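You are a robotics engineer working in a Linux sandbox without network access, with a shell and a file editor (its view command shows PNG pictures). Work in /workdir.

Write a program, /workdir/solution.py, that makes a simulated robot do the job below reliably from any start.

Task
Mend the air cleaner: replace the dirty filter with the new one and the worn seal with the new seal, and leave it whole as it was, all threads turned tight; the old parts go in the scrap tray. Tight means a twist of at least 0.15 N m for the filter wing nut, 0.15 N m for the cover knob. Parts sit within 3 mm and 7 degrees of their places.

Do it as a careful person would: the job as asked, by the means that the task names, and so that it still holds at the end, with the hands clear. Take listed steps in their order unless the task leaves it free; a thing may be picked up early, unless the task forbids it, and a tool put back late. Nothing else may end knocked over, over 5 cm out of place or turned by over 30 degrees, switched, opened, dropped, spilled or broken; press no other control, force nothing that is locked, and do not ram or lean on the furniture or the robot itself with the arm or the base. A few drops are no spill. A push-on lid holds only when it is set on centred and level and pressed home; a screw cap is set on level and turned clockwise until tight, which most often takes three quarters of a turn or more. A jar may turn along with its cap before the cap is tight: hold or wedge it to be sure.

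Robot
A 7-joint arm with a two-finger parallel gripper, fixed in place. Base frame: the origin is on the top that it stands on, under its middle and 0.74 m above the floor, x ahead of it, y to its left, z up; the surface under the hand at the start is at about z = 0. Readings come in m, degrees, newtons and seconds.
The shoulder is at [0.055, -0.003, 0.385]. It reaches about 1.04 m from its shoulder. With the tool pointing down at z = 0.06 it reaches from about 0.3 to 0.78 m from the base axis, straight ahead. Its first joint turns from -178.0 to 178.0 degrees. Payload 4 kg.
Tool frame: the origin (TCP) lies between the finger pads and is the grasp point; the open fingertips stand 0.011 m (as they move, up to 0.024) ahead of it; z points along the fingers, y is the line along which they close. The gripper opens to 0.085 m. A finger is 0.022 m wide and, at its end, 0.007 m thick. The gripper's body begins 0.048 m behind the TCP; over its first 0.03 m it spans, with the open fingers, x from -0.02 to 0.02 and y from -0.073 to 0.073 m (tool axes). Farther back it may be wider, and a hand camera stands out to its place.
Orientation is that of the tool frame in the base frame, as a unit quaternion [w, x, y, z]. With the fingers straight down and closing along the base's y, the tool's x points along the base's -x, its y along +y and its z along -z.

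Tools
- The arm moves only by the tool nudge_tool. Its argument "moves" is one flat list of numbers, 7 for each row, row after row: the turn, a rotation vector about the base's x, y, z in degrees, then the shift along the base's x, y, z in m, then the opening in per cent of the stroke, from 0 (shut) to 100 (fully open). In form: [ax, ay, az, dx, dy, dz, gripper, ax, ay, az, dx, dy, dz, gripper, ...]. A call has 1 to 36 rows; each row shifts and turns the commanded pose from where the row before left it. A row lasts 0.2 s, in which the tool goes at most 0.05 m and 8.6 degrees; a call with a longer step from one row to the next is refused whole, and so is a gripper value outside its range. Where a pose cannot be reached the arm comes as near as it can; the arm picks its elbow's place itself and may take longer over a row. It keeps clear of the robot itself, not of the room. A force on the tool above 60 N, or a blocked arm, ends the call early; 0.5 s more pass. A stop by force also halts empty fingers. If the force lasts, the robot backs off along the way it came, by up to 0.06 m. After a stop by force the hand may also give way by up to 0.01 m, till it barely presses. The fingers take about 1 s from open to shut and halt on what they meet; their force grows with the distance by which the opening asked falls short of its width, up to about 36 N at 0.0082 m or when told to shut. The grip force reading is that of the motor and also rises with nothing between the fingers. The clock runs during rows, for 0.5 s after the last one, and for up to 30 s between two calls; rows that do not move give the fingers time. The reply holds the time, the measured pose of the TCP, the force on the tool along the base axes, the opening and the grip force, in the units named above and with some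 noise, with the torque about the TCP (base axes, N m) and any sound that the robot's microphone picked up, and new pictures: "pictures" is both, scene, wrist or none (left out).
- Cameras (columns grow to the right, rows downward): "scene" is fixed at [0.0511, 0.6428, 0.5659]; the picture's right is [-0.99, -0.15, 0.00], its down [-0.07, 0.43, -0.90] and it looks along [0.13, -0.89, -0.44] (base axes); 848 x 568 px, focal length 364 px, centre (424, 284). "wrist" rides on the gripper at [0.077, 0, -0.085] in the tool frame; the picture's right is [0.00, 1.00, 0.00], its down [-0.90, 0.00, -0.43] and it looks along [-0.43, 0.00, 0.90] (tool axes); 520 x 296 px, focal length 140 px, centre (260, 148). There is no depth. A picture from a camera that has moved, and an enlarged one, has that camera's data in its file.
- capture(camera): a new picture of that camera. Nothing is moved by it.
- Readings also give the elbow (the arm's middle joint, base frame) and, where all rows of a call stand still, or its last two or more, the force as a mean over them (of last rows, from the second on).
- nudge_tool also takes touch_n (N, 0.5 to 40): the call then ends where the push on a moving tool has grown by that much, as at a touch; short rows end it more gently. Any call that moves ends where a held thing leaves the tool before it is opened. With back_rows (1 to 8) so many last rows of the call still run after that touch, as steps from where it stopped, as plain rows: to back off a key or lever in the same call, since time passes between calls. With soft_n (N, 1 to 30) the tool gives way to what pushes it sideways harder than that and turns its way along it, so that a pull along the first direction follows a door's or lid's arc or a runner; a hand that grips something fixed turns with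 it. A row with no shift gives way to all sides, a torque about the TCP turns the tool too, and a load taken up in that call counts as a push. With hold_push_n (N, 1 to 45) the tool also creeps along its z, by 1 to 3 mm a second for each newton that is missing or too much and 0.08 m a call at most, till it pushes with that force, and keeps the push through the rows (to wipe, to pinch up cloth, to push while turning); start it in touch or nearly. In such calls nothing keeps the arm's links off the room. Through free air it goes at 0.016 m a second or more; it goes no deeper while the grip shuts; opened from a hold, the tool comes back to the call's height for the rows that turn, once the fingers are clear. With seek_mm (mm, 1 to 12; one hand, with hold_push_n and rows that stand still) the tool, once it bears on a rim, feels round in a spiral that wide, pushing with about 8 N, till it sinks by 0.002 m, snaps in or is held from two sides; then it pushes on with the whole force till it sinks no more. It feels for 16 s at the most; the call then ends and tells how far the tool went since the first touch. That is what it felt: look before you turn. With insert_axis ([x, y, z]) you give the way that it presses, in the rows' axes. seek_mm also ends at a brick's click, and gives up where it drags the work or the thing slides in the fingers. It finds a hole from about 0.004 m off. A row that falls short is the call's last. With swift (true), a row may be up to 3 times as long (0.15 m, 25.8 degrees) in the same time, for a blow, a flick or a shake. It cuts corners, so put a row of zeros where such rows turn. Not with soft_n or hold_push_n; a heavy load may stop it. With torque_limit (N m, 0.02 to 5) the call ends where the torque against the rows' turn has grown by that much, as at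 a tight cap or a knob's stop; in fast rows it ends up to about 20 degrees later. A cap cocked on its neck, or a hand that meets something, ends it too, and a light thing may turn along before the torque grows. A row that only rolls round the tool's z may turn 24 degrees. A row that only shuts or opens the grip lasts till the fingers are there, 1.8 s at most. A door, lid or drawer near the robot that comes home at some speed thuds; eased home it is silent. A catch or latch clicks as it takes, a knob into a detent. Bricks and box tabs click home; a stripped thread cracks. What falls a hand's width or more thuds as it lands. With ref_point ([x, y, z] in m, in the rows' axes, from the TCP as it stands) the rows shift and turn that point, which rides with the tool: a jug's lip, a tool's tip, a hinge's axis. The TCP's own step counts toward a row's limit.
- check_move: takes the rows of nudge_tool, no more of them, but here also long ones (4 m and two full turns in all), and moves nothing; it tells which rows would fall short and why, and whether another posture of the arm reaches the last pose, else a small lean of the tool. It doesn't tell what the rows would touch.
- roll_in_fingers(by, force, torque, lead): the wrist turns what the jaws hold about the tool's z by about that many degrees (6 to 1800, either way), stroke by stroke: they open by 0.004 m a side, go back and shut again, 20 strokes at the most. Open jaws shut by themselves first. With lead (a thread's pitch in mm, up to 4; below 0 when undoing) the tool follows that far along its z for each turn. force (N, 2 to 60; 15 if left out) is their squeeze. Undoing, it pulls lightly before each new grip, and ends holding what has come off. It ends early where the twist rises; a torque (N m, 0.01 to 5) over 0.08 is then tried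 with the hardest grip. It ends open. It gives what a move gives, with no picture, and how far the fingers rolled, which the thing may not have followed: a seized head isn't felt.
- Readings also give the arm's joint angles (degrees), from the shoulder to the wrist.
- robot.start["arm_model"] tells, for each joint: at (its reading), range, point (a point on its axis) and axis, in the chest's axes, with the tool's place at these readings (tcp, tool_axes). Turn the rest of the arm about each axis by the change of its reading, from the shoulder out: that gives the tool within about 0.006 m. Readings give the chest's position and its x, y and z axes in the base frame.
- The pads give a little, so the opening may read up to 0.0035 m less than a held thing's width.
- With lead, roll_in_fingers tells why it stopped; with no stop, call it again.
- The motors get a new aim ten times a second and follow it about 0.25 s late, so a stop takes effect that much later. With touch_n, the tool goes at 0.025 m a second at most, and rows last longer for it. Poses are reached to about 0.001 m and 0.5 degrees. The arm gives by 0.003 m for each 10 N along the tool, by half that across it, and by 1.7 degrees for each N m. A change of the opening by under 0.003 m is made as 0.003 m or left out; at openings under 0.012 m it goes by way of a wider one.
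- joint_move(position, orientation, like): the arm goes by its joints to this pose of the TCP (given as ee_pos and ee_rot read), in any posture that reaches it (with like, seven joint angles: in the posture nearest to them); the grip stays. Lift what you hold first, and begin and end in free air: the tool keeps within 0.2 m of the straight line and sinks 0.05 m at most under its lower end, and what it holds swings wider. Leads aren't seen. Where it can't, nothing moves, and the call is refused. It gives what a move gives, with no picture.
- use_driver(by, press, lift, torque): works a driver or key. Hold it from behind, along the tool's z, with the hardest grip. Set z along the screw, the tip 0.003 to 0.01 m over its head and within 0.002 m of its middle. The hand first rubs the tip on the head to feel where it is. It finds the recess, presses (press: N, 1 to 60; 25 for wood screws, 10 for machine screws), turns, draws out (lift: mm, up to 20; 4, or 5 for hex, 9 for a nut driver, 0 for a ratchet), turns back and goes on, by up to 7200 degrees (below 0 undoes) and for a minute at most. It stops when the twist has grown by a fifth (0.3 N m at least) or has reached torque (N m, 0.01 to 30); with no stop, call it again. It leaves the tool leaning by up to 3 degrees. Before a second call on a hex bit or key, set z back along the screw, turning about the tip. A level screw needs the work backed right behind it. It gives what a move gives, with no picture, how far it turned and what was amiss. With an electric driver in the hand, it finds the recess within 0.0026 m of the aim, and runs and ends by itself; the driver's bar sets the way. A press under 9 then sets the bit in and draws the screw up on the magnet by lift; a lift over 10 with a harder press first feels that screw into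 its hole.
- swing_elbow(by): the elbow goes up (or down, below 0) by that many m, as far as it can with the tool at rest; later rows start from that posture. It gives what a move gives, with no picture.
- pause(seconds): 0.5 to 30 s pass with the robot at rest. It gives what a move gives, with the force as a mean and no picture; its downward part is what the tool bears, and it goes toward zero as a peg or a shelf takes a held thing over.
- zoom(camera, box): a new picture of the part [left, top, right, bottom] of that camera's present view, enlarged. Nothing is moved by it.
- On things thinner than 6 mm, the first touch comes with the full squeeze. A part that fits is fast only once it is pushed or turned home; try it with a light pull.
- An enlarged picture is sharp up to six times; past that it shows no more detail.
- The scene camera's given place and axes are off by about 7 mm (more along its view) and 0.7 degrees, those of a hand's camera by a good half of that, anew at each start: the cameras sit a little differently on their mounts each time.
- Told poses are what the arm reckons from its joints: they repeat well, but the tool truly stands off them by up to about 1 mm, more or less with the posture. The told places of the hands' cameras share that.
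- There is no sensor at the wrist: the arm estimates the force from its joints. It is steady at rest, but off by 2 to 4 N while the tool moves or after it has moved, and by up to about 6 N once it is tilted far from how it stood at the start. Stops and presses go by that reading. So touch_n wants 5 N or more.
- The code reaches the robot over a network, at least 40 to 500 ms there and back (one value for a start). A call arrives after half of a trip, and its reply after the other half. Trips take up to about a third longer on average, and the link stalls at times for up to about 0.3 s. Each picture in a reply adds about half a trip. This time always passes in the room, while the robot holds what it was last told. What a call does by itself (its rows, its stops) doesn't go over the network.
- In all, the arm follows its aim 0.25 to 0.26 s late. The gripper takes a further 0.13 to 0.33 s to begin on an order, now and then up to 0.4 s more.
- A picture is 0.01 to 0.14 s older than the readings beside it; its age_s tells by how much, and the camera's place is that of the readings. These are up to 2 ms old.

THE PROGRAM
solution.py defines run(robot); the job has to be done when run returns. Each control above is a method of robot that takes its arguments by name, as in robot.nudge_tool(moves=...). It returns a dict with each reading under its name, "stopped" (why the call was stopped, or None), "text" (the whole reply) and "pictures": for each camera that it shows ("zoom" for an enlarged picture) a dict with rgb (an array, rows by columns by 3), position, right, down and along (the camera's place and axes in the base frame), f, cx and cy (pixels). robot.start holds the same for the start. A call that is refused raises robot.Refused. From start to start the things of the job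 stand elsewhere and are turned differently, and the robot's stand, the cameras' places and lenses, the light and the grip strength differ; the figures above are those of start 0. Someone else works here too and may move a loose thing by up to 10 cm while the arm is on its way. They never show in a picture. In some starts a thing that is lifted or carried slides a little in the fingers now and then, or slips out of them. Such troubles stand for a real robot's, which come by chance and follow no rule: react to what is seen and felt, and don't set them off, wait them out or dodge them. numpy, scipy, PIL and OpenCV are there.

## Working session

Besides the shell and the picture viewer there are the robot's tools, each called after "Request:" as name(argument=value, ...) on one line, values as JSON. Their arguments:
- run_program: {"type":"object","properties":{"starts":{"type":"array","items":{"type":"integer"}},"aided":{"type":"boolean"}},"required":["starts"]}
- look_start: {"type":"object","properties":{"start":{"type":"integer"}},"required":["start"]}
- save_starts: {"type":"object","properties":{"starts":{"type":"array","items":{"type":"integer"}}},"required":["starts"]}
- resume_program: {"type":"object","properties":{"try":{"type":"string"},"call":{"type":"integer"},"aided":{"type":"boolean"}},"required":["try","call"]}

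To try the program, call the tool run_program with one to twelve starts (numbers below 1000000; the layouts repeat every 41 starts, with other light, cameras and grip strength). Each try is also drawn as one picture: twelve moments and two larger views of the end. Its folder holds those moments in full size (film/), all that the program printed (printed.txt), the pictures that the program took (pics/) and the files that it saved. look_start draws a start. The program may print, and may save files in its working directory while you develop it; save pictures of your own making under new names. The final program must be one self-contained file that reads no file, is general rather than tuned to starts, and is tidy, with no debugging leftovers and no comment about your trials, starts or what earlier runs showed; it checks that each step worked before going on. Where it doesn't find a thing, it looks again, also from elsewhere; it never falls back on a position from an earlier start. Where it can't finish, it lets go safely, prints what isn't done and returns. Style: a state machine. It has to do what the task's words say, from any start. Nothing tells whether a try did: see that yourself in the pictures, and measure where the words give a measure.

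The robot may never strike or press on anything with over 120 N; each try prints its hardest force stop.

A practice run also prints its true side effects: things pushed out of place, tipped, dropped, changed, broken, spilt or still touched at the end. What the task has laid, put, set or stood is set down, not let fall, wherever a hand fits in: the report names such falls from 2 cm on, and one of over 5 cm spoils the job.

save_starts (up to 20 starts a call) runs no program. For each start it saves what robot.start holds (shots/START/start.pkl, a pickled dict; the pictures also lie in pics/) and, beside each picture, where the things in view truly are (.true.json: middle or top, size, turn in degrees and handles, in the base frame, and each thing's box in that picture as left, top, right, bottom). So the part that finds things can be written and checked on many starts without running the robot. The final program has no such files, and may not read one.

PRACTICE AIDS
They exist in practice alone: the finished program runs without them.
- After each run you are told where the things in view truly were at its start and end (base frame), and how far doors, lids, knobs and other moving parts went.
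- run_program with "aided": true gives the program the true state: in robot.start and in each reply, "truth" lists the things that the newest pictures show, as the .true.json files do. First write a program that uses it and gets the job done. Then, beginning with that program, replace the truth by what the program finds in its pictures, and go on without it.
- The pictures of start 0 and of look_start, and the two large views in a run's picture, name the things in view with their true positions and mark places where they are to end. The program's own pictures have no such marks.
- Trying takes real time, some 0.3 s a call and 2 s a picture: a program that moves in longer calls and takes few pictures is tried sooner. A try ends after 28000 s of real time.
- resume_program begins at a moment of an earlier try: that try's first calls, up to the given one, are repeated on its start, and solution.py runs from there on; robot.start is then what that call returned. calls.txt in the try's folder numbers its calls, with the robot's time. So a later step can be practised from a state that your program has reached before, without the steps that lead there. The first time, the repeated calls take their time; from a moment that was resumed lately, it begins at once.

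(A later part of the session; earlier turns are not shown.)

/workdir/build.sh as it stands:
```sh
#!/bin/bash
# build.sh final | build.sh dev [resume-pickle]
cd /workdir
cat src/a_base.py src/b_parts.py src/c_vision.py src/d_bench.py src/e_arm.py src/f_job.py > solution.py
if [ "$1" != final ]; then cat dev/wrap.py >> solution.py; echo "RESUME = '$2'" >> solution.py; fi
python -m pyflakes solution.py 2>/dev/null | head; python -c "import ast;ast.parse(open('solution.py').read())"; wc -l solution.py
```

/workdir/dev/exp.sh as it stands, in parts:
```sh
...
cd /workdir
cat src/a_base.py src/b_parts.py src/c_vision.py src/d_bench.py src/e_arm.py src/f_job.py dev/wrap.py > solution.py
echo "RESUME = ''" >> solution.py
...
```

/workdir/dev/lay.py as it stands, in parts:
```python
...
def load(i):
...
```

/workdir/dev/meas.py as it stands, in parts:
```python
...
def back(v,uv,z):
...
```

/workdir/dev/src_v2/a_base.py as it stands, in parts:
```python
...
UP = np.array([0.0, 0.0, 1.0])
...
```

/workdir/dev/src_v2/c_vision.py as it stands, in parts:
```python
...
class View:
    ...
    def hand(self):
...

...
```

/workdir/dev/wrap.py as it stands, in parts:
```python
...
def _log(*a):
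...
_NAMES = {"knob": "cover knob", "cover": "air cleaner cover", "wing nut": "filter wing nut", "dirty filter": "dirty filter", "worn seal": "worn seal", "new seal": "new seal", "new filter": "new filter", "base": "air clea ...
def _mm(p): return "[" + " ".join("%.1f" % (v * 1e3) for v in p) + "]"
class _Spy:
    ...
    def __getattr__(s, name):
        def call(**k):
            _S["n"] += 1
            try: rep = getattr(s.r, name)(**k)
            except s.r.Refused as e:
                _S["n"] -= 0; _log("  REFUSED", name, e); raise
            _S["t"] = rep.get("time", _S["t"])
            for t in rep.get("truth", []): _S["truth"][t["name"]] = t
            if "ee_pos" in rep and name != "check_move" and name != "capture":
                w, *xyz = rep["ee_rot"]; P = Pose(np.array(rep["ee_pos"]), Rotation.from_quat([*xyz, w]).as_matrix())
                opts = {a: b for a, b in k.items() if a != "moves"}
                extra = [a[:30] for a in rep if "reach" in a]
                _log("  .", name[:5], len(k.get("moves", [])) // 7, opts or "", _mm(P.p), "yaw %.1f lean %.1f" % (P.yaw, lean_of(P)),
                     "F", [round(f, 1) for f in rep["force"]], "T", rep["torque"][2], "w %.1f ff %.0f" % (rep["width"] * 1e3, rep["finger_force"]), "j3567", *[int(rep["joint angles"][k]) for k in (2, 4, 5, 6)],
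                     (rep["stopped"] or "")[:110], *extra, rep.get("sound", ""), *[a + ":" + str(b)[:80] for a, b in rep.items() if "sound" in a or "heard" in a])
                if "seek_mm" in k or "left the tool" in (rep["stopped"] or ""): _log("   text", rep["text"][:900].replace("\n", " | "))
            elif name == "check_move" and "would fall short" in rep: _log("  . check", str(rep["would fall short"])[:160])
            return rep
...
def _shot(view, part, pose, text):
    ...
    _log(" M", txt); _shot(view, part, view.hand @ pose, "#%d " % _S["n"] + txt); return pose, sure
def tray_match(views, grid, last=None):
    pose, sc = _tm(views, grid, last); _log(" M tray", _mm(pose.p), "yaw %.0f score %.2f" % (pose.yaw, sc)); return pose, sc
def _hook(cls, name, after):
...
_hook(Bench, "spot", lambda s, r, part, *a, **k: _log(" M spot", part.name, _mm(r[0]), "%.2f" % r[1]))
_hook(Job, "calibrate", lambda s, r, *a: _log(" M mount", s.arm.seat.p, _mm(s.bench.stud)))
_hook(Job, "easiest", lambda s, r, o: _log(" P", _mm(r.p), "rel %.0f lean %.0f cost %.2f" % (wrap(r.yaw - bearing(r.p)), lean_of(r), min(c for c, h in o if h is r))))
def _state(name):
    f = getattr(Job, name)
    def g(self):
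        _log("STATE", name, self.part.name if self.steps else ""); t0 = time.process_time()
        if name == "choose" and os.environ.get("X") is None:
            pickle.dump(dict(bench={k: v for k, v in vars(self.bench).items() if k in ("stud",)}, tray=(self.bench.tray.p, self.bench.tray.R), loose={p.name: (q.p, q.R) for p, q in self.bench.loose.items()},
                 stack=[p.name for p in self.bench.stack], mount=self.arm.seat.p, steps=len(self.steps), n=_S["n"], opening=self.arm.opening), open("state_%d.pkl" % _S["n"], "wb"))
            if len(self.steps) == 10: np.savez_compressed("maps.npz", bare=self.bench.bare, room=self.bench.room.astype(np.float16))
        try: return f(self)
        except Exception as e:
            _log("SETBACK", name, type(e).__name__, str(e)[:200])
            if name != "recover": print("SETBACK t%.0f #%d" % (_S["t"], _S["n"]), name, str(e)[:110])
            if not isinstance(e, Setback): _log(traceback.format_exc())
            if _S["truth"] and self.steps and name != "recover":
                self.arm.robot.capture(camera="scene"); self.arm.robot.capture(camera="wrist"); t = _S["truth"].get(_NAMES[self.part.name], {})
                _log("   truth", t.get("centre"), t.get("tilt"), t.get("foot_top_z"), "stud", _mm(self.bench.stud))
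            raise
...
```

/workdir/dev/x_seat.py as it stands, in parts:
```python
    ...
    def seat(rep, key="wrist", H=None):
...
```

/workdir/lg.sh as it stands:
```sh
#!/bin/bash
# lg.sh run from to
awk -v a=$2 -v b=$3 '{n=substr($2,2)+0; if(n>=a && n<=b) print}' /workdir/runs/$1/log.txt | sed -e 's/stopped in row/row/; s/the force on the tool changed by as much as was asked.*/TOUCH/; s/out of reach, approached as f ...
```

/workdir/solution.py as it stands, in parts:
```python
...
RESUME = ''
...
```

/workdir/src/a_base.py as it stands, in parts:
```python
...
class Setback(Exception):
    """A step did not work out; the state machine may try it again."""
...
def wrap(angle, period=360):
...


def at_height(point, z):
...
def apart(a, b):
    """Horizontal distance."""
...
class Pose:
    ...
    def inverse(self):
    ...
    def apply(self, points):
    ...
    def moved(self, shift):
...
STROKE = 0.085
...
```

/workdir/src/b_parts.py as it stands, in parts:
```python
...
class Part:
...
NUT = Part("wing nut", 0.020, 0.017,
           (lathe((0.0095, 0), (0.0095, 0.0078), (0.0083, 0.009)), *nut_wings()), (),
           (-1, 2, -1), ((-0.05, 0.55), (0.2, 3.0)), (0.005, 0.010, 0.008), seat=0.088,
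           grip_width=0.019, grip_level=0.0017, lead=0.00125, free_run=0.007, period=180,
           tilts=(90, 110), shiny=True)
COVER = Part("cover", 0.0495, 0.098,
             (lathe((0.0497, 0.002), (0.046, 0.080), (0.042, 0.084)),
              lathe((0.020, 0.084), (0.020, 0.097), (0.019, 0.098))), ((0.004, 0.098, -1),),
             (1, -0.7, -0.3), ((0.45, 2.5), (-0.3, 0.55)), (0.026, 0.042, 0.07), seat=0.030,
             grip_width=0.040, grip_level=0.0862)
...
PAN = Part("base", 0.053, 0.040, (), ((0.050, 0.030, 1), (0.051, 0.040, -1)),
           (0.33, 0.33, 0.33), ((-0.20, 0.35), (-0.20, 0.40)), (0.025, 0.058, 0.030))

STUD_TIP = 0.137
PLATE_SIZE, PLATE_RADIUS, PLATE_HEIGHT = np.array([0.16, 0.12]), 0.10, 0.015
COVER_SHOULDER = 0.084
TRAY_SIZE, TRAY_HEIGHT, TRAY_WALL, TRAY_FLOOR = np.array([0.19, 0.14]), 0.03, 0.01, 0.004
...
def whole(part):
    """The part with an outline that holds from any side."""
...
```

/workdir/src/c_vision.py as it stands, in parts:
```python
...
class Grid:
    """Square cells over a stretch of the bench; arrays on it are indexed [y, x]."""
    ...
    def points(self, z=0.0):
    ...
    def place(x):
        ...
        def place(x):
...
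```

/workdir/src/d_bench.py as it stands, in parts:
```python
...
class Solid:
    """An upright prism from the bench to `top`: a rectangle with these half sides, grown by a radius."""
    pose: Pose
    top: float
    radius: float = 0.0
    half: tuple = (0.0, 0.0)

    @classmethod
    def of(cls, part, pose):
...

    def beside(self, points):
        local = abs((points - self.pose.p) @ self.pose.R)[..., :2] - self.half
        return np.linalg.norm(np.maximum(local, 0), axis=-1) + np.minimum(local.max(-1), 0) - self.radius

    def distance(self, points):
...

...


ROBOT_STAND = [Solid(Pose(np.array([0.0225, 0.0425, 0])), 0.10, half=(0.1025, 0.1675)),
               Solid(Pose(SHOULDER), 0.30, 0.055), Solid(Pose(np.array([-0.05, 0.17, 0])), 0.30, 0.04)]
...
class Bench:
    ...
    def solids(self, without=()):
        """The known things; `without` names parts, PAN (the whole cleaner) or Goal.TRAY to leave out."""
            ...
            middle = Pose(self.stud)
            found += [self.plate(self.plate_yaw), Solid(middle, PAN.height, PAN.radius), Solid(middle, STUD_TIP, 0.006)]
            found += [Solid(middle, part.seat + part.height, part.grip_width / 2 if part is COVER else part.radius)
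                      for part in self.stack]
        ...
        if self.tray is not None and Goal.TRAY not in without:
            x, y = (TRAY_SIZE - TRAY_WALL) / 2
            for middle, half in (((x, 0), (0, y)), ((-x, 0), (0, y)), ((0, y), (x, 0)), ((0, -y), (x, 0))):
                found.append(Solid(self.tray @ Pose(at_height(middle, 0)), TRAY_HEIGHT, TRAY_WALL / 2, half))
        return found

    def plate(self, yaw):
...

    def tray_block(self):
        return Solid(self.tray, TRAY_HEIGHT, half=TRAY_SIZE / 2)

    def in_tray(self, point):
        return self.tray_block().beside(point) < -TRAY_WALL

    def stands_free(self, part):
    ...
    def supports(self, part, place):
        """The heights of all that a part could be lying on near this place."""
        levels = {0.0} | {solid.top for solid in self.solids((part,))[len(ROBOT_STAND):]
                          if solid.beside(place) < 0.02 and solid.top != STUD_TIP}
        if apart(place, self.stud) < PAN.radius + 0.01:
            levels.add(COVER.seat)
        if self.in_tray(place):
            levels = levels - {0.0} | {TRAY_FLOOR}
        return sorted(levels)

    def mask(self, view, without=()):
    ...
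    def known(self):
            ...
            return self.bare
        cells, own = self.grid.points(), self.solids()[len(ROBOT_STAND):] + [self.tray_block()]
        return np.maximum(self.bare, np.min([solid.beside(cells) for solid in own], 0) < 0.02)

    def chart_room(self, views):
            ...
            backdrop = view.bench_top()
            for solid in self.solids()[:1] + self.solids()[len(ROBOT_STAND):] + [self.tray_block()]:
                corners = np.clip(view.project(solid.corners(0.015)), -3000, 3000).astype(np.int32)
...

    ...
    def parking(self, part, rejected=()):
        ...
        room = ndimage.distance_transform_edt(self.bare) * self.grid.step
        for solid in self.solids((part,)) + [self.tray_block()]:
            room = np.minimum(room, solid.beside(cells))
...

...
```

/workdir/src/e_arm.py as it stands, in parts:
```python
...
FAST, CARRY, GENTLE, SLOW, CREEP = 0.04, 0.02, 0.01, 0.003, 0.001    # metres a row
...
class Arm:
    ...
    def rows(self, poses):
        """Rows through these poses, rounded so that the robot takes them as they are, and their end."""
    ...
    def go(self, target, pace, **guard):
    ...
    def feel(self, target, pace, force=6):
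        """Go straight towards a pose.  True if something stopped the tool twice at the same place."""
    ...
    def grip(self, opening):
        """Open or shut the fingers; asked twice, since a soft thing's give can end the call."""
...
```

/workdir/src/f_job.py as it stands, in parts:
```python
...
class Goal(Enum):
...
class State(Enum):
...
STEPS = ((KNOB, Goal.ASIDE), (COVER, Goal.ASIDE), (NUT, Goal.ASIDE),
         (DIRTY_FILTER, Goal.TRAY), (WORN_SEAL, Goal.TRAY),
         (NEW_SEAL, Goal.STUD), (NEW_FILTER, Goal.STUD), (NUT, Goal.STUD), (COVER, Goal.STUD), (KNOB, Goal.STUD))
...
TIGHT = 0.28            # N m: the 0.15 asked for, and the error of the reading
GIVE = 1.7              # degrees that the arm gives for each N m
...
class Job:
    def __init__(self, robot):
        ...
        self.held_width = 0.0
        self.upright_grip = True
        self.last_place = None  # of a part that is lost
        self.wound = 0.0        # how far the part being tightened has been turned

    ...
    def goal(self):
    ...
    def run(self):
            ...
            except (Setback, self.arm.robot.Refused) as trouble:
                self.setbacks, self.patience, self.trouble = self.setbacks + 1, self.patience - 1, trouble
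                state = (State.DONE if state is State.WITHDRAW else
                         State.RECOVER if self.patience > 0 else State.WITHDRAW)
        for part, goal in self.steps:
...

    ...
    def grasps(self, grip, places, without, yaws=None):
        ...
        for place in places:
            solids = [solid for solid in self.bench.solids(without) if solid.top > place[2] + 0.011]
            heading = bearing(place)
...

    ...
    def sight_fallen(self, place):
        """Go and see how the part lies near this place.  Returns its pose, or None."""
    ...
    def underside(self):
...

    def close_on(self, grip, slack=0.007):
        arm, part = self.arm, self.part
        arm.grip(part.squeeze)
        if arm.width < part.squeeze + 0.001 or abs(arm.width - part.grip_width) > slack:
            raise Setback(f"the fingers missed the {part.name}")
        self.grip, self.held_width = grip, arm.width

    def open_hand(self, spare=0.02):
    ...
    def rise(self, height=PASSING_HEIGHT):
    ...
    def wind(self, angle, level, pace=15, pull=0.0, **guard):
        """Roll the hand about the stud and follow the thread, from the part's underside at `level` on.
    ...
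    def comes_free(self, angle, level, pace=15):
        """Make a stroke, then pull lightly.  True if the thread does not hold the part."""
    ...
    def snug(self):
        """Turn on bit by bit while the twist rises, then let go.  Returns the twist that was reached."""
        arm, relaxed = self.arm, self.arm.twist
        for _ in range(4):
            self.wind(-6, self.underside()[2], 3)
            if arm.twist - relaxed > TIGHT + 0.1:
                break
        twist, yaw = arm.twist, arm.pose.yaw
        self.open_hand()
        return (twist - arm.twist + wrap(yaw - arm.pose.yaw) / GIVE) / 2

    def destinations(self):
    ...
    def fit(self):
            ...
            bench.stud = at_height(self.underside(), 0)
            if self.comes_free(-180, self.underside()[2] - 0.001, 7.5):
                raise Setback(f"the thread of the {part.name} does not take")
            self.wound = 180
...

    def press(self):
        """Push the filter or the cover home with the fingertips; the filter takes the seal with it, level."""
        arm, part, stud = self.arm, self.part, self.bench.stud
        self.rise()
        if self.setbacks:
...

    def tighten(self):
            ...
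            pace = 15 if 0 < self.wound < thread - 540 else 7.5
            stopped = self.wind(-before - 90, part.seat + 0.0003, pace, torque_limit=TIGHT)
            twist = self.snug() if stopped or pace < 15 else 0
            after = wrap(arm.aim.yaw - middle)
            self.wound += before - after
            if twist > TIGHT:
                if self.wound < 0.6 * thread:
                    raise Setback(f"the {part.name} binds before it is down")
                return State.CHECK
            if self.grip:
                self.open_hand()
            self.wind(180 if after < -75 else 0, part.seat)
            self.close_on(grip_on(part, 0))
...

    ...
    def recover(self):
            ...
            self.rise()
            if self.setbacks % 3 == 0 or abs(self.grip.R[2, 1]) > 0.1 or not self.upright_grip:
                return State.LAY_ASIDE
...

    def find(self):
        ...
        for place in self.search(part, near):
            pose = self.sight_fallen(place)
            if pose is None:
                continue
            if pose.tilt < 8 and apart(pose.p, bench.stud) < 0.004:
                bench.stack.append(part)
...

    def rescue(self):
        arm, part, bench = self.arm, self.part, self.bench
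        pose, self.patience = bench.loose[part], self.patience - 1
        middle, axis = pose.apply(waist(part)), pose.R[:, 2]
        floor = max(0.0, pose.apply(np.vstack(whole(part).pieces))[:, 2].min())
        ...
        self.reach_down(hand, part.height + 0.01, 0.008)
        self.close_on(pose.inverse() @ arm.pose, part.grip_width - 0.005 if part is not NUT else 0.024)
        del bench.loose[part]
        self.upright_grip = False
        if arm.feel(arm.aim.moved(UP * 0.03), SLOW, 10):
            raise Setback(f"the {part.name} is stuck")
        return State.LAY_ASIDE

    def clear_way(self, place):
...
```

```bash
cd /workdir && python - <<'EOF'
import re
def sub(path, old, new, count=1):
    s = open(path).read()
    assert s.count(old) >= 1, (path, old)
    assert count != 1 or s.count(old) == 1, (path, old, s.count(old))
    open(path, "w").write(s.replace(old, new))
J, B, P = "src/f_job.py", "src/d_bench.py", "src/b_parts.py"
# 1 tighten
sub(J, '''        """Turn on bit by bit while the twist rises, then let go.  Returns the twist that was reached."""
        arm, relaxed = self.arm, self.arm.twist
        for _ in range(4):
            self.wind(-6, self.underside()[2], 3)
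            if arm.twist - relaxed > TIGHT + 0.1:
                break
        twist, yaw = arm.twist, arm.pose.yaw
        self.open_hand()
        return (twist - arm.twist + wrap(yaw - arm.pose.yaw) / GIVE) / 2
''', '''        """Turn on bit by bit until the twist stands."""
        relaxed = self.arm.twist
        for _ in range(4):
            self.wind(-6, self.underside()[2], 3)
            if self.arm.twist - relaxed > TIGHT + 0.1:
                break

    def let_go(self):
        """Open the hand.  Returns the twist that it bore, told by the reading and by how it springs back."""
        arm = self.arm
        twist, yaw = arm.twist, arm.pose.yaw
        self.open_hand()
        return (twist - arm.twist + wrap(yaw - arm.pose.yaw) / GIVE) / 2
''')
sub(J, '''            stopped = self.wind(-before - 90, part.seat + 0.0003, pace, torque_limit=TIGHT)
            twist = self.snug() if stopped or pace < 15 else 0
            after = wrap(arm.aim.yaw - middle)
            self.wound += before - after
            if twist > TIGHT:
                if self.wound < 0.6 * thread:
                    raise Setback(f"the {part.name} binds before it is down")
                return State.CHECK
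            if self.grip:
                self.open_hand()
''', '''            if self.wind(-before - 90, part.seat + 0.0003, pace, torque_limit=TIGHT):
                self.snug()
            after = wrap(arm.aim.yaw - middle)
            self.wound += before - after
            if self.let_go() > TIGHT:
                if self.wound < 0.6 * thread:
                    raise Setback(f"the {part.name} binds before it is down")
                return State.CHECK
''')
# 2 fit
sub(J, '''            if self.comes_free(-180, self.underside()[2] - 0.001, 7.5):
''', '''            if (self.comes_free(-180, self.underside()[2] - 0.001, 7.5)
                    and not arm.feel(arm.aim.moved(UP * 0.01), 0.002, 8)):
''')
# 3 failed state
sub(J, "        self.upright_grip = True\n        self.last_place", "        self.failed = None      # the state that had the last setback\n        self.last_place")
sub(J, '''self.patience - 1, trouble
''', '''self.patience - 1, trouble
                self.failed = self.failed if state is State.RECOVER else state
''')
sub(J, "self.setbacks % 3 == 0 or abs(self.grip.R[2, 1]) > 0.1 or not self.upright_grip:", "self.setbacks % 3 == 0 or self.failed in (State.RESCUE, State.LAY_ASIDE):")
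sub(J, "        self.upright_grip = True\n        self.rise()", "        self.rise()")
sub(J, '''        self.close_on(pose.inverse() @ arm.pose, part.grip_width - 0.005 if part is not NUT else 0.024)
        del bench.loose[part]
        self.upright_grip = False
        if arm.feel(arm.aim.moved(UP * 0.03), SLOW, 10):
            raise Setback(f"the {part.name} is stuck")
        return State.LAY_ASIDE
''', '''        self.close_on(pose.inverse() @ arm.pose, anyhow=True)
        if arm.feel(arm.aim.moved(UP * 0.03), SLOW, 10):
            self.open_hand()
            raise Setback(f"the {part.name} is stuck")
        del bench.loose[part]
        return State.LAY_ASIDE
''')
sub(J, "        pose, self.patience = bench.loose[part], self.patience - 1\n", "        self.setbacks, self.patience = self.setbacks + 1, self.patience - 1\n        pose = bench.loose[part]\n")
sub(J, '''    def close_on(self, grip, slack=0.007):
        arm, part = self.arm, self.part
        arm.grip(part.squeeze)
        if arm.width < part.squeeze + 0.001 or abs(arm.width - part.grip_width) > slack:
''', '''    def close_on(self, grip, anyhow=False):
        arm, part = self.arm, self.part
        arm.grip(part.squeeze)
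        if arm.width < part.squeeze + 0.001 or not (anyhow or abs(arm.width - part.grip_width) < 0.007):
''')
# 4
sub(J, '''            pose = self.sight_fallen(place)
            if pose is None:
                continue
''', '''            pose = None
            with contextlib.suppress(Setback):
                pose = self.sight_fallen(place)
            if pose is None:
                continue
''')
sub(J, "        arm, part, stud = self.arm, self.part, self.bench.stud\n        self.rise()", "        arm, part = self.arm, self.part\n        self.rise()")
sub(J, "if solid.top > place[2] + 0.011]", "if solid.top > place[2] + 0.005]")
# 5 hollow solids
sub(B, '''    """An upright prism from the bench to `top`: a rectangle with these half sides, grown by a radius."""
    pose: Pose
    top: float
    radius: float = 0.0
    half: tuple = (0.0, 0.0)
''', '''    """An upright prism from the bench to `top`: a rectangle with these half sides, grown by a radius."""
    pose: Pose
    top: float
    radius: float = 0.0
    half: tuple = (0.0, 0.0)
    wall: float = math.inf    # how thick it is, if hollow
''')
sub(B, '''        return np.linalg.norm(np.maximum(local, 0), axis=-1) + np.minimum(local.max(-1), 0) - self.radius
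''', '''        outside = np.linalg.norm(np.maximum(local, 0), axis=-1) + np.minimum(local.max(-1), 0) - self.radius
        return np.maximum(outside, -outside - self.wall)
''')
sub(B, '''            found += [self.plate(self.plate_yaw), Solid(middle, PAN.height, PAN.radius), Solid(middle, STUD_TIP, 0.006)]
''', '''            found += [self.plate(self.plate_yaw), Solid(middle, COVER.seat, PAN.radius),
                      Solid(middle, PAN.height, PAN.radius, wall=0.003),
                      Solid(middle, SPIGOT_TOP, SPIGOT_RADIUS), Solid(middle, STUD_TIP, 0.006)]
''')
sub(B, '''            x, y = (TRAY_SIZE - TRAY_WALL) / 2
            for middle, half in (((x, 0), (0, y)), ((-x, 0), (0, y)), ((0, y), (x, 0)), ((0, -y), (x, 0))):
                found.append(Solid(self.tray @ Pose(at_height(middle, 0)), TRAY_HEIGHT, TRAY_WALL / 2, half))
''', '''            found += [self.tray_floor(), Solid(self.tray, TRAY_HEIGHT, half=TRAY_SIZE / 2, wall=TRAY_WALL)]
''')
sub(B, '''    def tray_block(self):
        return Solid(self.tray, TRAY_HEIGHT, half=TRAY_SIZE / 2)

    def in_tray(self, point):
        return self.tray_block().beside(point) < -TRAY_WALL
''', '''    def tray_floor(self):
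        return Solid(self.tray, TRAY_FLOOR, half=TRAY_SIZE / 2)

    def in_tray(self, point):
        return self.tray_floor().beside(point) < -TRAY_WALL
''')
sub(B, '''        levels = {0.0} | {solid.top for solid in self.solids((part,))[len(ROBOT_STAND):]
                          if solid.beside(place) < 0.02 and solid.top != STUD_TIP}
        if apart(place, self.stud) < PAN.radius + 0.01:
            levels.add(COVER.seat)
        if self.in_tray(place):
            levels = levels - {0.0} | {TRAY_FLOOR}
        return sorted(levels)
''', '''        cells = Grid(place, 0.02, 0.005).points()
        tops = np.max([solid.top * (solid.beside(cells) < 0) for solid in self.solids((part,))], 0)
        levels, counts = np.unique(tops, return_counts=True)
        return levels[counts >= 8]
''')
sub(B, "self.solids()[len(ROBOT_STAND):] + [self.tray_block()]\n        return np.maximum", "self.solids()[len(ROBOT_STAND):]\n        return np.maximum")
sub(B, "self.solids()[:1] + self.solids()[len(ROBOT_STAND):] + [self.tray_block()]:", "ROBOT_STAND[:1] + self.solids()[len(ROBOT_STAND):]:")
sub(B, "for solid in self.solids((part,)) + [self.tray_block()]:", "for solid in self.solids((part,)):")
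sub(P, "STUD_TIP = 0.137\n", "STUD_TIP, SPIGOT_TOP, SPIGOT_RADIUS = 0.137, 0.05, 0.0135\n")
EOF
grep -n tray_block src/*.py; ls runs/035_start15 | head -20; cat runs/035_start15/printed.txt | head; cat shots/2/pics/*scene*.true.json | head -c 2500
```

```text
calls.txt
film
film.png
log.txt
m0037_0.jpg
m0037_1.jpg
m0037_2.jpg
m0037_3.jpg
m0097_4.jpg
m0104_5.jpg
m0110_6.jpg
m0115_7.jpg
m0115_8.jpg
m0123_9.jpg
m0130_0.jpg
m0137_1.jpg
m0143_2.jpg
m0143_3.jpg
m0143_4.jpg
m0143_5.jpg
t582 #291 pick_up stopped in row 1: the held thing left the tool; the commanded pose is now the measured one
t903 #451 check the wing nut is not to be seen on the cleaner
t917 #463 tighten the fingers missed the wing nut
... 7 setbacks
Not done: the wing nut is not fitted.
Stopped by: the wing nut is not to be seen on the cleaner
{"time_s": 0.0, "things": [{"name": "air cleaner base", "centre": [0.502, -0.225, 0.069], "size": [0.16, 0.12, 0.137], "yaw": -67.0, "tilt": 0, "foot_top_z": [0.0, 0.137], "box": [361, 347, 460, 422]}, {"name": "new seal", "centre": [0.677, -0.317, 0.005], "size": [0.046, 0.046, 0.01], "yaw": -108.0, "tilt": 0, "foot_top_z": [0.0, 0.01], "box": [498, 362, 523, 386]}, {"name": "new filter", "centre": [0.561, -0.43, 0.024], "size": [0.058, 0.058, 0.048], "yaw": -93.0, "tilt": 0, "foot_top_z": [0.0, 0.048], "box": [474, 434, 512, 476]}, {"name": "air cleaner cover", "centre": [0.502, -0.225, 0.079], "size": [0.099, 0.099, 0.098], "yaw": -67.0, "tilt": 0, "foot_top_z": [0.03, 0.128], "box": [382, 326, 436, 392]}, {"name": "cover knob", "centre": [0.502, -0.225, 0.139], "size": [0.03, 0.03, 0.023], "yaw": -67.0, "tilt": 0, "foot_top_z": [0.128, 0.151], "box": [397, 330, 417, 351]}, {"name": "scrap tray", "top": [0.361, -0.05, 0.004], "size": [0.17, 0.12], "yaw": -45.0}]}
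```

```bash
cd /workdir && python - <<'EOF'
s = open("dev/wrap.py").read()
a = s.index("def _state(name):")
s = s[:a] + '''def _save(job, path):
    b = job.bench; f = lambda q: (q.p, q.R)
    pickle.dump(dict(stud=b.stud, plate_yaw=b.plate_yaw, tray=f(b.tray), loose={p.name: f(q) for p, q in b.loose.items()}, stack=[p.name for p in b.stack], seat=f(job.arm.seat),
        steps=[(p.name, g.name) for p, g in job.steps], n=_S["n"], opening=job.arm.opening, grip=job.grip and f(job.grip), held=job.held_width, wound=job.wound,
        last=job.last_place, aim=f(job.arm.aim), setbacks=job.setbacks, maps=_S.get("maps", os.path.abspath("maps.npz"))), open(path, "wb"))
def _load(robot, path):
    job = Job(_Spy(robot)); d = pickle.load(open(path, "rb")); P = {p.name: p for p, _ in STEPS}; b = job.bench
    _S["maps"] = os.path.dirname(path) + "/maps.npz" if os.path.exists(os.path.dirname(path) + "/maps.npz") else d["maps"]; m = np.load(_S["maps"])
    b.stud, b.plate_yaw, b.tray = d["stud"], d["plate_yaw"], Pose(*d["tray"]); b.loose = {P[n]: Pose(*v) for n, v in d["loose"].items()}
    b.stack = [P[n] for n in d["stack"]]; b.bare = m["bare"]; b.room = m["room"].astype(float); job.arm.seat = Pose(*d["seat"]); job.steps = [(P[p], Goal[g]) for p, g in d["steps"]]
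    job.arm.opening, job.grip, job.held_width, job.wound, job.last_place, job.arm.aim = d["opening"], d["grip"] and Pose(*d["grip"]), d["held"], d["wound"], d["last"], Pose(*d["aim"])
    _S["n"] = d["n"]; _S["job"] = job; return job
def _state(name):
    f = getattr(Job, name)
    def g(self):
        _log("STATE", name, self.part.name if self.steps else "", "cpu %.0f" % time.process_time()); _S["state"] = name; _S["k_state"] = 0
        if name == "choose":
            if "maps" not in _S and not os.path.exists("maps.npz"): np.savez_compressed("maps.npz", bare=self.bench.bare, room=self.bench.room.astype(np.float16))
            _save(self, "state_%d.pkl" % _S["n"])
        try: return f(self)
        except Exception as e:
            _log("SETBACK", name, type(e).__name__, str(e)[:200])
            print("SETBACK t%.0f #%d" % (_S["t"], _S["n"]), name, self.part.name if self.steps else "", "-", str(e)[:70])
            if not isinstance(e, Setback): _log(traceback.format_exc())
            if _S["truth"] and self.steps and name != "recover":
                self.arm.robot.capture(camera="scene"); t = _S["truth"].get(_NAMES[self.part.name], {})
                _log("   truth", t.get("centre"), t.get("tilt"), t.get("foot_top_z"), "stud", self.bench.stud)
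            raise
    setattr(Job, name, g)
for _s in State:
    if _s is not State.DONE: _state(_s.name.lower())
def run(robot):
    if RESUME: job = _load(robot, RESUME); Job.survey = lambda s: State.CHOOSE
    else: job = _S["job"] = Job(_Spy(robot))
    _report(job)
def _report(job):
    import io
    buf = io.StringIO()
    try:
        with contextlib.redirect_stdout(buf): job.run()
    except Exception: print(traceback.format_exc()[-600:])
    lines = buf.getvalue().splitlines(); sb = [l for l in lines if l.startswith("SETBACK")]
    print("\\n".join([l[8:] for l in sb[:4]] + ([] if len(sb) <= 4 else ["... %d setbacks" % len(sb)]) + [l for l in lines if l.startswith("Not done")][:1] + lines[-1:]))
Part.__repr__ = lambda s: s.name
DROPS = []   # (part name, goal name, state, nth moving call with a load in that state, row)
def _forced(s, k):
    job = _S["job"]
    if not DROPS or job is None or job.grip is None or not job.steps or len(k["moves"]) < 21: return None
    for d in DROPS:
        if d[:3] == (job.part.name, job.goal.name, _S["state"]):
            _S["k_state"] += 1
            if _S["k_state"] < d[3]: return None
            DROPS.remove(d); rows = np.array(k["moves"]).reshape(-1, 7); r = min(d[4], len(rows) - 2); rows = rows[:r + 4]; shut = rows[0, 6]
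            rows[r:, 6] = min(100, (job.held_width + 0.015) / STROKE * 100)
            s.r.nudge_tool(moves=rows.ravel().tolist()); rep = dict(s.r.nudge_tool(moves=[0] * 6 + [shut])); _S["n"] += 1
            rep["stopped"] = "FORCED DROP: the held thing left the tool"; return rep
'''
s = s.replace('''            try: rep = getattr(s.r, name)(**k)''', '''            try: rep = (name == "nudge_tool" and _forced(s, k)) or getattr(s.r, name)(**k)''')
s = s.replace('''def tray_match(views''', '''_mf = measure_fallen
def measure_fallen(view, part, places, within):
    global measure_standing
    keep, measure_standing = measure_standing, _ms
    try: pose, sure = _mf(view, part, places, within)
    finally: measure_standing = keep
    mid = pose.apply(UP * part.height / 2)
    txt = "fallen %s mid %s tilt %.0f sure %.2f levels %s" % (part.name, _mm(mid), pose.tilt, sure, _mm([p[2] for p in places]))
    t = _S["truth"].get(_NAMES[part.name])
    if t and "centre" in t: txt += " TRUE %s tilt %s" % (_mm(np.array(t["centre"]) - mid), t.get("tilt"))
    _log(" M", txt); _shot(view, whole(part), pose, "#%d " % _S["n"] + txt)
    pickle.dump(dict(rgb=view.rgb.astype(np.float16), focal=view.focal, centre=view.centre, hand=(view.hand.p, view.hand.R), camera=(view.camera.p, view.camera.R), width=view.width, part=part.name, places=places, truth=t), open("fallen_%d.pkl" % _S["n"], "wb"))
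    return pose, sure
def tray_match(views''')
s = s.replace('''_log(" M mount", s.arm.seat.p, _mm(s.bench.stud)))''', '''_log(" M seat", s.arm.seat.p, _mm(s.bench.stud)))
_hook(Bench, "chart_bare", lambda s, r, *a: _log(" M plate", s.plate_yaw, "TRUE", _S["truth"].get("air cleaner base", {}).get("yaw", 0) % 180))
_hook(Job, "let_go", lambda s, r, *a: _log(" M twist %.2f wound %.0f" % (r, s.wound)))''')
open("dev/wrap.py", "w").write(s)
EOF
./build.sh dev; grep -h -B1 "left the tool" runs/0{19,24,25,35}*/log.txt | grep -v text | cut -c1-150 | head -30
```

```text
1900 solution.py
 459.9 #199   . nudge 7 {'touch_n': 8} [544.1 -289.0 133.1] yaw 59.3 lean 0.2 F [-1.2, -2.2, -1.2] T 0.15 w 17.1 j3,7 -31 67  
 463.3 #200   . nudge 14 {'touch_n': 10} [544.7 -289.3 191.7] yaw 59.3 lean 0.2 F [-1.0, 0.0, -0.4] T 0.1 w 0.0 j3,7 -33 70 stopped in row 14: the hel
 463.3 #200 SETBACK lift_off Setback stopped in row 14: the held thing left the tool; the commanded pose is now the measured one
--
 822.5 #342   . nudge 26 {'touch_n': 40} [590.6 -205.3 70.5] yaw -21.8 lean 39.6 F [-12.2, 4.7, 37.0] T 0.1 w 33.1 ff 5 j3,7 36 132  
 824.4 #343   . nudge 6  [589.4 -205.6 77.9] yaw -21.8 lean 38.9 F [-3.1, 0.2, 1.3] T -0.02 w 30.7 ff 0 j3,7 35 131 stopped in row 6: the held thing l
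 824.4 #343 SETBACK press Setback stopped in row 6: the held thing left the tool; the commanded pose is now the measured one
--
 846.5 #350   . nudge 20 {'touch_n': 25} [590.3 -205.6 64.7] yaw -21.8 lean 39.5 F [-11.5, 3.3, 29.1] T 0.08 w 32.4 ff 3 j3,7 36 131  
 848.3 #351   . nudge 5  [590.4 -205.2 77.0] yaw -21.7 lean 38.8 F [-1.1, -0.7, 0.3] T -0.09 w 30.7 ff 0 j3,7 35 131 stopped in row 5: the held thing 
 848.3 #351 SETBACK press Setback stopped in row 5: the held thing left the tool; the commanded pose is now the measured one
--
 490.4 #252   . nudge 9 {'touch_n': 40} [497.6 -224.4 69.6] yaw -27.5 lean 30.0 F [-1.2, 0.8, -5.7] T -0.24 w 45.4 ff 10 j3,7 0 0  
 492.6 #253   . nudge 27 {'touch_n': 10} [497.2 -224.1 104.6] yaw -27.5 lean 30.1 F [-0.7, 0.5, 1.2] T -0.04 w 41.0 ff 0 j3,7 0 0 stopped in row 9: th
 492.6 #253 SETBACK lift_off Setback stopped in row 9: the held thing left the tool; the commanded pose is now the measured one
--
 274.1 #123  P [201.2 -215.6 273.9] rel 0 lean 0 cost 0.00
 280.2 #124   . nudge 24  [210.7 -221.3 274.4] yaw -55.5 lean 0.2 F [1.8, -1.6, -2.1] T -0.15 w 0.0 ff 9 j3567 -3 0 45 0 stopped in row 23: the held t
 280.2 #124 SETBACK set_down Setback stopped in row 23: the held thing left the tool; the commanded pose is now the measured one
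--
 579.5 #290   . nudge 6 {'touch_n': 6} [733.6 39.0 27.0] yaw 3.4 lean 29.9 F [-0.6, 0.0, 0.6] T -0.08 w 70.7 ff 0 j3567 -6 -56 -4 60  
 581.5 #291   . nudge 1  [733.6 39.1 26.2] yaw 3.4 lean 30.0 F [-0.6, 1.1, 1.1] T -0.12 w 44.4 ff 2 j3567 -6 -56 -5 60 stopped in row 1: the held thin
 581.5 #291 SETBACK pick_up Setback stopped in row 1: the held thing left the tool; the commanded pose is now the measured one
--
 257.0 #129  P [530.8 200.2 108.9] rel 0 lean -0 cost 0.03
 258.8 #130   . nudge 12  [526.1 149.9 273.8] yaw 56.4 lean -0.1 F [0.2, 0.5, -1.1] T 0.03 w 29.3 ff 0 j3567 -16 10 59 30 stopped in row 6: the held t
 258.8 #130 SETBACK set_down Setback stopped in row 6: the held thing left the tool; the commanded pose is now the measured onegrep: runs/019*/log.txt: No such file or directory
```

Request:
run_program(starts=[2,15], aided=true)

```text
start 2: the program ran to its end; ended at 1159 s after 614 calls; force stops 0; side effects: none; picture: runs/039_start2/film.png
truly, at the start (base frame, m): air cleaner base middle [0.502, -0.225, 0.069], turned -67.0 degrees; new seal middle [0.677, -0.317, 0.005], turned -108.0 degrees; new filter middle [0.561, -0.43, 0.024], turned -93.0 degrees; air cleaner cover middle [0.502, -0.225, 0.079], turned -67.0 degrees; cover knob middle [0.502, -0.225, 0.139], turned -67.0 degrees; scrap tray top [0.361, -0.05, 0.004], turned -45.0 degrees
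truly, at the end (base frame, m): air cleaner base middle [0.502, -0.225, 0.069], turned -68.0 degrees; air cleaner cover middle [0.501, -0.226, 0.079], turned -63.0 degrees; cover knob middle [0.502, -0.225, 0.139], turned 60.0 degrees; dirty filter middle [0.409, -0.07, 0.028], turned -52.0 degrees; worn seal middle [0.34, -0.028, 0.009], turned -122.0 degrees; scrap tray top [0.361, -0.05, 0.004], turned -45.0 degrees; scrap tray middle [0.361, -0.05, 0.015], turned -45.0 degrees; air cleaner leaflet middle [0.773, -0.054, 0.133], turned -33.0 degrees
t651 #342 pick_up wing nut - the fingers missed the wing nut
The air cleaner is mended.

start 15: the program ran to its end; ended at 1173 s after 578 calls; force stops 0; side effects: none; picture: runs/039_start15/film.png
truly, at the start (base frame, m): air cleaner base middle [0.461, 0.2, 0.069], turned -7.0 degrees; new seal middle [0.737, 0.039, 0.005], turned 6.0 degrees; new filter middle [0.705, 0.166, 0.024], turned -125.0 degrees; air cleaner cover middle [0.461, 0.2, 0.079], turned -7.0 degrees; cover knob middle [0.461, 0.2, 0.139], turned -7.0 degrees; scrap tray top [0.19, 0.22, 0.004], turned 0.0 degrees; air cleaner leaflet middle [0.382, 0.487, 0.133], turned -18.0 degrees; scrap tray middle [0.19, 0.22, 0.015], turned 0.0 degrees
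truly, at the end (base frame, m): air cleaner base middle [0.46, 0.2, 0.069], turned -7.0 degrees; air cleaner cover middle [0.46, 0.2, 0.079], turned -8.0 degrees; cover knob middle [0.46, 0.2, 0.139], turned 112.0 degrees; dirty filter middle [0.236, 0.239, 0.028], turned 20.0 degrees; worn seal middle [0.169, 0.222, 0.009], turned -28.0 degrees; scrap tray top [0.19, 0.22, 0.004], turned 0.0 degrees; scrap tray middle [0.19, 0.22, 0.015], turned 0.0 degrees; air cleaner leaflet middle [0.382, 0.487, 0.133], turned -18.0 degrees
t558 #270 check worn seal - the worn seal is not where it was set down
t711 #358 pick_up wing nut - the fingers missed the wing nut
The air cleaner is mended.
```

```bash
cd /workdir; grep -E "STATE|twist|plate|seat" runs/039_start2/log.txt | grep -v choose | awk '{printf "%s | ", $0} END{print ""}' | sed -e 's/STATE //g; s/  */ /g' | cut -c1-3500; ./lg.sh 039_start2 332 365; ./lg.sh 039_start15 262 282;  ./lg.sh 039_start15 352 360
```

```text
 0.0 #0 survey knob cpu 0 | 41.1 #29 M seat [ 0.0682 0.0047 -0.0775] [501.9 -225.3 0.0] | 41.1 #29 M plate 111 TRUE 113.0 | 41.1 #29 unscrew knob cpu 4 | 189.2 #88 lift_off knob cpu 4 | 193.2 #91 set_down knob cpu 4 | 213.0 #103 check knob cpu 5 | 213.0 #104 lift_off cover cpu 5 | 234.6 #118 set_down cover cpu 6 | 254.9 #130 check cover cpu 6 | 254.9 #131 unscrew wing nut cpu 6 | 399.9 #191 lift_off wing nut cpu 7 | 405.4 #194 set_down wing nut cpu 7 | 426.3 #207 check wing nut cpu 7 | 426.3 #208 lift_off dirty filter cpu 7 | 449.2 #222 set_down dirty filter cpu 8 | 470.1 #234 check dirty filter cpu 9 | 470.1 #235 lift_off worn seal cpu 9 | 497.4 #251 set_down worn seal cpu 12 | 523.9 #266 check worn seal cpu 13 | 523.9 #267 pick_up new seal cpu 13 | 547.5 #281 fit new seal cpu 13 | 568.0 #292 check new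 seal cpu 14 | 573.3 #297 pick_up new filter cpu 14 | 587.4 #307 fit new filter cpu 14 | 612.0 #321 press new filter cpu 14 | 634.3 #330 check new filter cpu 14 | 637.6 #334 pick_up wing nut cpu 15 | 650.7 #343 recover wing nut cpu 15 | 655.1 #345 find wing nut cpu 15 | 688.7 #373 pick_up wing nut cpu 22 | 704.4 #384 fit wing nut cpu 22 | 740.0 #400 tighten wing nut cpu 23 | 746.2 #402 M twist 0.01 wound 360 | 756.5 #406 M twist -0.04 wound 540 | 765.8 #410 M twist -0.16 wound 720 | 776.0 #414 M twist -0.08 wound 900 | 785.7 #418 M twist 0.01 wound 1080 | 795.0 #422 M twist 0.04 wound 1260 | 807.1 #430 M twist 0.01 wound 1318 | 814.7 #434 M twist 0.00 wound 1440 | 824.6 #438 M twist -0.01 wound 1620 | 837.3 #442 M twist -0.00 wound 1800 | 850.0 #446 M twist -0.01 wound 1980 | 862.5 #450 M twist 0.00 wound 2160 | 873.9 #457 M twist 0.44 wound 2204 | 873.9 #457 check wing nut cpu 23 | 879.3 #462 pick_up cover cpu 23 | 895.5 #474 fit cover cpu 24 | 926.2 #489 press cover cpu 24 | 938.4 #496 check cover cpu 24 | 942.5 #501 pick_up knob cpu 24 | 957.6 #512 fit knob cpu 24 | 989.1 #528 tighten knob cpu 25 | 996.8 #534 M twist 0.01 wound 241 | 1002.5 #538 M twist -0.01 wound 360 | 1015.9 #546 M twist 0.00 wound 463 | 1021.9 #550 M twist -0.03 wound 540 | 1032.9 #554 M twist -0.02 wound 720 | 1043.1 #558 M twist 0.00 wound 900 | 1054.9 #562 M twist 0.01 wound 1080 | 1068.9 #570 M twist 0.01 wound 1219 | 1074.0 #574 M twist 0.00 wound 1260 | 1084.4 #578 M twist 0.05 wound 1440 | 1093.8 #582 M twist -0.04 wound 1620 | 1103.2 #586 M twist -0.17 wound 1800 | 1117.6 #594 M twist 0.01 wound 1881 | 1125.7 #598 M twist -0.01 wound 1980 | 1140.0 #602 M twist 0.15 wound 2160 | 1148.8 #607 M twist 0.54 wound 2182 | 1148.8 #607 check knob cpu 25 | 1156.1 #613 withdraw cpu 25 | 
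 636.1 #332 P [452.1 -194.8 189.3] rel -1 lean 0 cost 0.00
 637.6 #333 n 4 [451.9 -194.8 189.8] yaw -27.1 lean 0.3 F [1.0, -0.1, 3.1] T -0.13 w 20.2 ff 0 j 2 -1 40 1 
 637.6 #334 M base [501.5 -225.1 0.0] d[-0.3 0.3] yaw -2 sure 0.95 TRUE [0.5 0.1 0.5] tilt 0
 637.6 #334 M new filter [501.9 -225.5 40.0] d[0.4 -0.4] yaw -1 sure 0.95 TRUE [0.1 -0.5 0.0] tilt 1
 637.6 #334 M new filter [502.3 -225.4 55.0] d[0.8 -0.2] yaw -22 sure 0.00 TRUE [-0.3 -0.6 -15.0] tilt 1
 637.6 #334 STATE choose wing nut cpu 15
 637.6 #334 STATE pick_up wing nut cpu 15
 639.2 #335 n 1 [452.3 -195.1 188.9] yaw -27.1 lean 0.1 F [0.6, -0.8, 3.4] T -0.09 w 54.0 ff 0 j 2 -1 40 1 
 639.2 #336 P [390.1 -379.7 26.1] rel -22 lean 0 cost 0.05
 641.7 #337 n 8 [389.7 -380.2 184.9] yaw -71.0 lean 0.1 F [-0.9, 1.2, 2.9] T -0.17 w 54.0 ff 0 j 13 -11 48 -12 
 644.7 #338 n 12 [390.3 -379.6 91.4] yaw -70.9 lean 0.2 F [0.1, -0.7, 1.6] T 0.02 w 54.0 ff 0 j 11 -14 36 -10 
 644.7 #339 M wing nut [390.4 -379.2 0.0] d[0.3 0.4] yaw -71 sure 0.78 TRUE [-0.4 -0.8 0.5] tilt 0
 647.0 #340 n 7 [390.3 -379.2 49.2] yaw -71.4 lean 0.1 F [-0.4, -1.3, 2.9] T -0.16 w 54.0 ff 0 j 10 -15 31 -9 
 648.9 #341 n 7 {'tn': 6} [390.3 -379.6 26.0] yaw -71.4 lean 0.1 F [0.7, 0.4, 3.1] T -0.16 w 54.0 ff 0 j 9 -16 29 -9 
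 650.7 #342 n 1 [390.2 -379.5 25.9] yaw -71.4 lean 0.1 F [0.6, 0.4, 3.1] T -0.17 w 0.0 ff 18 j 9 -16 29 -9 
 650.7 #342 SETBACK pick_up Setback the fingers missed the wing nut
 650.7 #343 truth [0.415, -0.455, 0.009] 0 [0.0, 0.017] stud [ 0.5015 -0.2251 0. ]
 650.7 #343 STATE recover wing nut cpu 15
 652.6 #344 n 1 [390.3 -379.4 25.9] yaw -71.4 lean 0.1 F [0.6, 0.4, 3.2] T -0.17 w 58.7 ff 0 j 9 -16 29 -9 
 655.1 #345 n 10 [390.9 -379.2 184.6] yaw -71.3 lean 0.2 F [-1.6, -0.6, -0.8] T -0.23 w 58.7 ff 0 j 14 -12 48 -12 
 655.1 #345 STATE choose wing nut cpu 15
 655.1 #345 STATE find wing nut cpu 15
 655.1 #346 P [355.7 -332.3 320.0] rel -1 lean 0 cost 0.00
 657.1 #347 n 6 [355.5 -333.1 320.4] yaw -49.3 lean 0.4 F [0.5, 0.2, 0.7] T -0.16 w 58.7 ff 0 j 10 -4 62 3 
 658.2 #348 n 3 [356.1 -332.4 319.7] yaw -48.9 lean 0.0 F [0.9, -2.2, 0.2] T -0.15 w 58.7 ff 0 j 10 -5 63 4 
 658.2 #349 M spot wing nut [495.4 -216.7 0.0] 0.62
 658.2 #350 P [445.3 -186.6 184.3] rel -1 lean 0 cost 0.00
 660.7 #351 n 8 [445.2 -186.3 183.9] yaw -26.5 lean 0.0 F [0.2, -1.8, 2.2] T -0.18 w 58.7 ff 0 j 2 -2 39 1 
 660.7 #352 M fallen wing nut mid [496.6 -226.7 38.5] tilt 0 sure 0.00 levels [30.0 88.0] TRUE [-81.6 -228.3 -29.5] tilt 0
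 660.7 #352 M spot wing nut [530.4 -229.2 0.0] 0.56
 660.7 #353 P [480.1 -199.5 184.3] rel -1 lean 0 cost 0.00
 663.8 #354 n 3 [480.2 -199.0 184.1] yaw -26.1 lean -0.0 F [1.0, -1.7, 2.2] T -0.11 w 58.7 ff 0 j 2 -2 43 1 
 663.8 #355 M fallen wing nut mid [535.8 -206.9 59.4] tilt 22 sure 0.00 levels [30.0 88.0] TRUE [-120.8 -248.1 -50.4] tilt 0
 663.8 #355 M spot wing nut [377.9 -131.7 0.0] 0.37
 663.8 #356 P [325.9 -105.1 184.3] rel -1 lean 0 cost 0.01
 667.6 #357 n 7 [326.3 -104.8 184.0] yaw -22.6 lean 0.1 F [0.6, -0.4, 2.5] T -0.12 w 58.7 ff 0 j 1 -1 25 0 
 667.6 #358 M fallen wing nut mid [400.3 -107.3 14.1] tilt 7 sure 0.00 levels [0.0 4.0 30.0] TRUE [14.7 -347.7 -5.1] tilt 0
 670.8 #359 n 3 [326.3 -105.0 185.1] yaw -22.7 lean -0.1 F [-0.8, -2.2, 1.7] T -0.15 w 58.7 ff 0 j 1 -1 25 0 
 673.5 #360 n 10 [296.1 -271.3 419.7] yaw -48.8 lean 9.8 F [0.9, 0.1, 0.8] T -0.24 w 58.7 ff 0 j 15 0 65 1 
 676.0 #362 n 8 [140.9 -412.2 420.2] yaw -78.8 lean 15.0 F [-1.4, -0.7, 1.2] T -0.13 w 58.7 ff 0 j 31 -4 59 4 
 678.6 #364 n 10 [423.7 -416.4 419.2] yaw -48.9 lean 28.0 F [0.3, 0.7, 3.5] T -0.23 w 58.7 ff 0 j 14 -6 44 5 
 679.8 #365 n 3 [423.5 -416.6 420.3] yaw -49.0 lean 28.0 F [0.4, 1.0, 2.0] T -0.26 w 58.7 ff 0 j 14 -6 44 5 
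 544.7 #262 n 8 [174.4 222.8 206.4] yaw 4.8 lean -29.6 F [1.6, 1.9, 1.3] T 0.29 w 45.9 ff 28 j -13 -14 52 -28 
 548.5 #263 n 16 [174.0 223.1 72.9] yaw 5.0 lean -29.7 F [-0.7, 1.3, 1.4] T 0.17 w 45.9 ff 28 j -12 -14 30 -23 
 548.5 #264 M held worn seal d[0.0 0.2 -0.0] pitch -0.0 sure 0.77 TRUE [2.9 0.0 -4.2] tilt 0
 550.2 #265 n 4 [174.3 223.0 63.2] yaw 4.9 lean -29.7 F [-0.5, -0.7, 1.7] T 0.01 w 45.9 ff 29 j -12 -14 29 -22 
 552.6 #266 n 9 {'tn': 6} [174.3 223.2 37.2] yaw 4.9 lean -29.7 F [1.0, 1.7, 1.7] T 0.25 w 45.9 ff 28 j -12 -14 26 -21 
 554.8 #267 n 8 {'tn': 5} [174.2 222.8 31.9] yaw 4.9 lean -29.7 F [-0.4, 1.7, 2.6] T 0.19 w 45.9 ff 29 j -12 -14 25 -21 
 556.1 #268 n 1 [174.2 222.8 31.9] yaw 4.9 lean -29.7 F [-0.4, 1.7, 2.7] T 0.2 w 59.6 ff 0 j -12 -14 25 -21 
 557.7 #269 n 5 [174.4 222.8 90.2] yaw 4.9 lean -29.6 F [0.0, 1.4, 0.7] T 0.31 w 59.6 ff 0 j -12 -14 33 -23 
 557.7 #269 STATE check worn seal cpu 15
 557.7 #270 M worn seal [170.3 222.3 4.0] d[5.8 0.3] yaw 7 sure 0.37 TRUE [-1.3 -0.3 -0.0] tilt 0
 557.7 #270 SETBACK check Setback the worn seal is not where it was set down
 557.7 #271 truth [0.169, 0.222, 0.009] 0 [0.004, 0.014] stud [0.4618 0.1999 0. ]
 557.7 #271 STATE recover worn seal cpu 15
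 559.6 #272 n 1 [174.3 223.1 89.9] yaw 4.9 lean -29.7 F [-0.1, 1.4, 0.6] T 0.31 w 77.0 ff 0 j -12 -14 33 -23 
 561.6 #273 n 7 [174.4 223.1 183.7] yaw 4.8 lean -29.6 F [-1.3, 1.1, 0.1] T 0.19 w 77.0 ff 0 j -13 -14 48 -27 
 561.6 #273 STATE choose worn seal cpu 15
 561.6 #273 STATE find worn seal cpu 15
 561.6 #274 P [103.9 182.0 320.0] rel -42 lean 0 cost 0.04
 564.1 #275 n 8 [103.6 182.2 319.9] yaw 34.6 lean 0.4 F [2.0, -0.4, -0.6] T -0.09 w 77.0 ff 0 j -22 -4 57 -33 
 564.1 #276 M spot worn seal [170.4 222.1 0.0] 0.63
 564.1 #277 P [131.7 283.5 179.4] rel -132 lean 0 cost 0.64
 568.2 #278 n 15 [131.9 283.8 219.0] yaw -56.5 lean 0.4 F [1.2, -0.2, 1.6] T 0.07 w 77.0 ff 0 j -18 10 35 -143 
 569.6 #279 n 4 [131.9 283.6 179.1] yaw -56.3 lean 0.4 F [0.2, 0.5, 1.8] T -0.06 w 77.0 ff 0 j -15 14 26 -146 
 569.6 #280 M fallen worn seal mid [168.6 222.5 9.0] tilt 0 sure 0.74 levels [4.0] TRUE [0.4 -0.5 -0.0] tilt 0
 569.6 #280 STATE choose worn seal cpu 16
 569.6 #280 STATE choose new seal cpu 16
 569.6 #280 STATE pick_up new seal cpu 16
 571.0 #281 n 1 [131.9 283.7 179.4] yaw -56.3 lean 0.5 F [0.2, 0.4, 1.7] T -0.07 w 70.7 ff 0 j -15 14 26 -146 
 571.0 #282 P [731.2 39.4 26.4] rel 0 lean 30 cost 0.03
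 700.6 #352 n 9 [579.8 39.3 184.6] yaw 5.0 lean 0.0 F [-0.2, 0.9, 0.3] T -0.05 w 54.0 ff 0 j -18 15 51 -11 
 703.6 #353 n 12 [579.2 40.1 90.8] yaw 5.2 lean 0.0 F [1.3, -0.2, 1.3] T 0.12 w 54.0 ff 0 j -14 18 39 -13 
 704.9 #354 n 3 [579.5 40.3 91.6] yaw 5.0 lean 0.1 F [1.2, -0.1, 1.3] T 0.14 w 54.0 ff 0 j -14 18 39 -13 
 704.9 #355 M wing nut [579.8 40.4 0.0] d[0.2 0.3] yaw 6 sure 0.85 TRUE [0.2 0.6 0.5] tilt 0
 707.3 #356 n 7 [580.1 40.3 49.1] yaw 5.6 lean -0.1 F [-1.1, -0.4, 0.7] T 0.14 w 54.0 ff 0 j -13 19 35 -13 
 709.4 #357 n 7 {'tn': 6} [580.0 40.6 26.3] yaw 5.6 lean -0.1 F [-0.7, 1.4, 2.2] T -0.13 w 54.0 ff 0 j -12 19 32 -14 
 711.2 #358 n 1 [580.1 40.6 26.3] yaw 5.6 lean -0.1 F [-0.7, 1.3, 2.2] T -0.13 w 0.0 ff 33 j -12 19 32 -14 
 711.2 #358 SETBACK pick_up Setback the fingers missed the wing nut
 711.2 #359 truth [0.55, -0.035, 0.009] 0 [0.0, 0.017] stud [0.4613 0.2002 0. ]
 711.2 #359 STATE recover wing nut cpu 18
 713.3 #360 n 1 [580.1 40.6 26.3] yaw 5.6 lean -0.1 F [-0.7, 1.3, 2.3] T -0.13 w 58.8 ff 0 j -12 19 32 -14 
```

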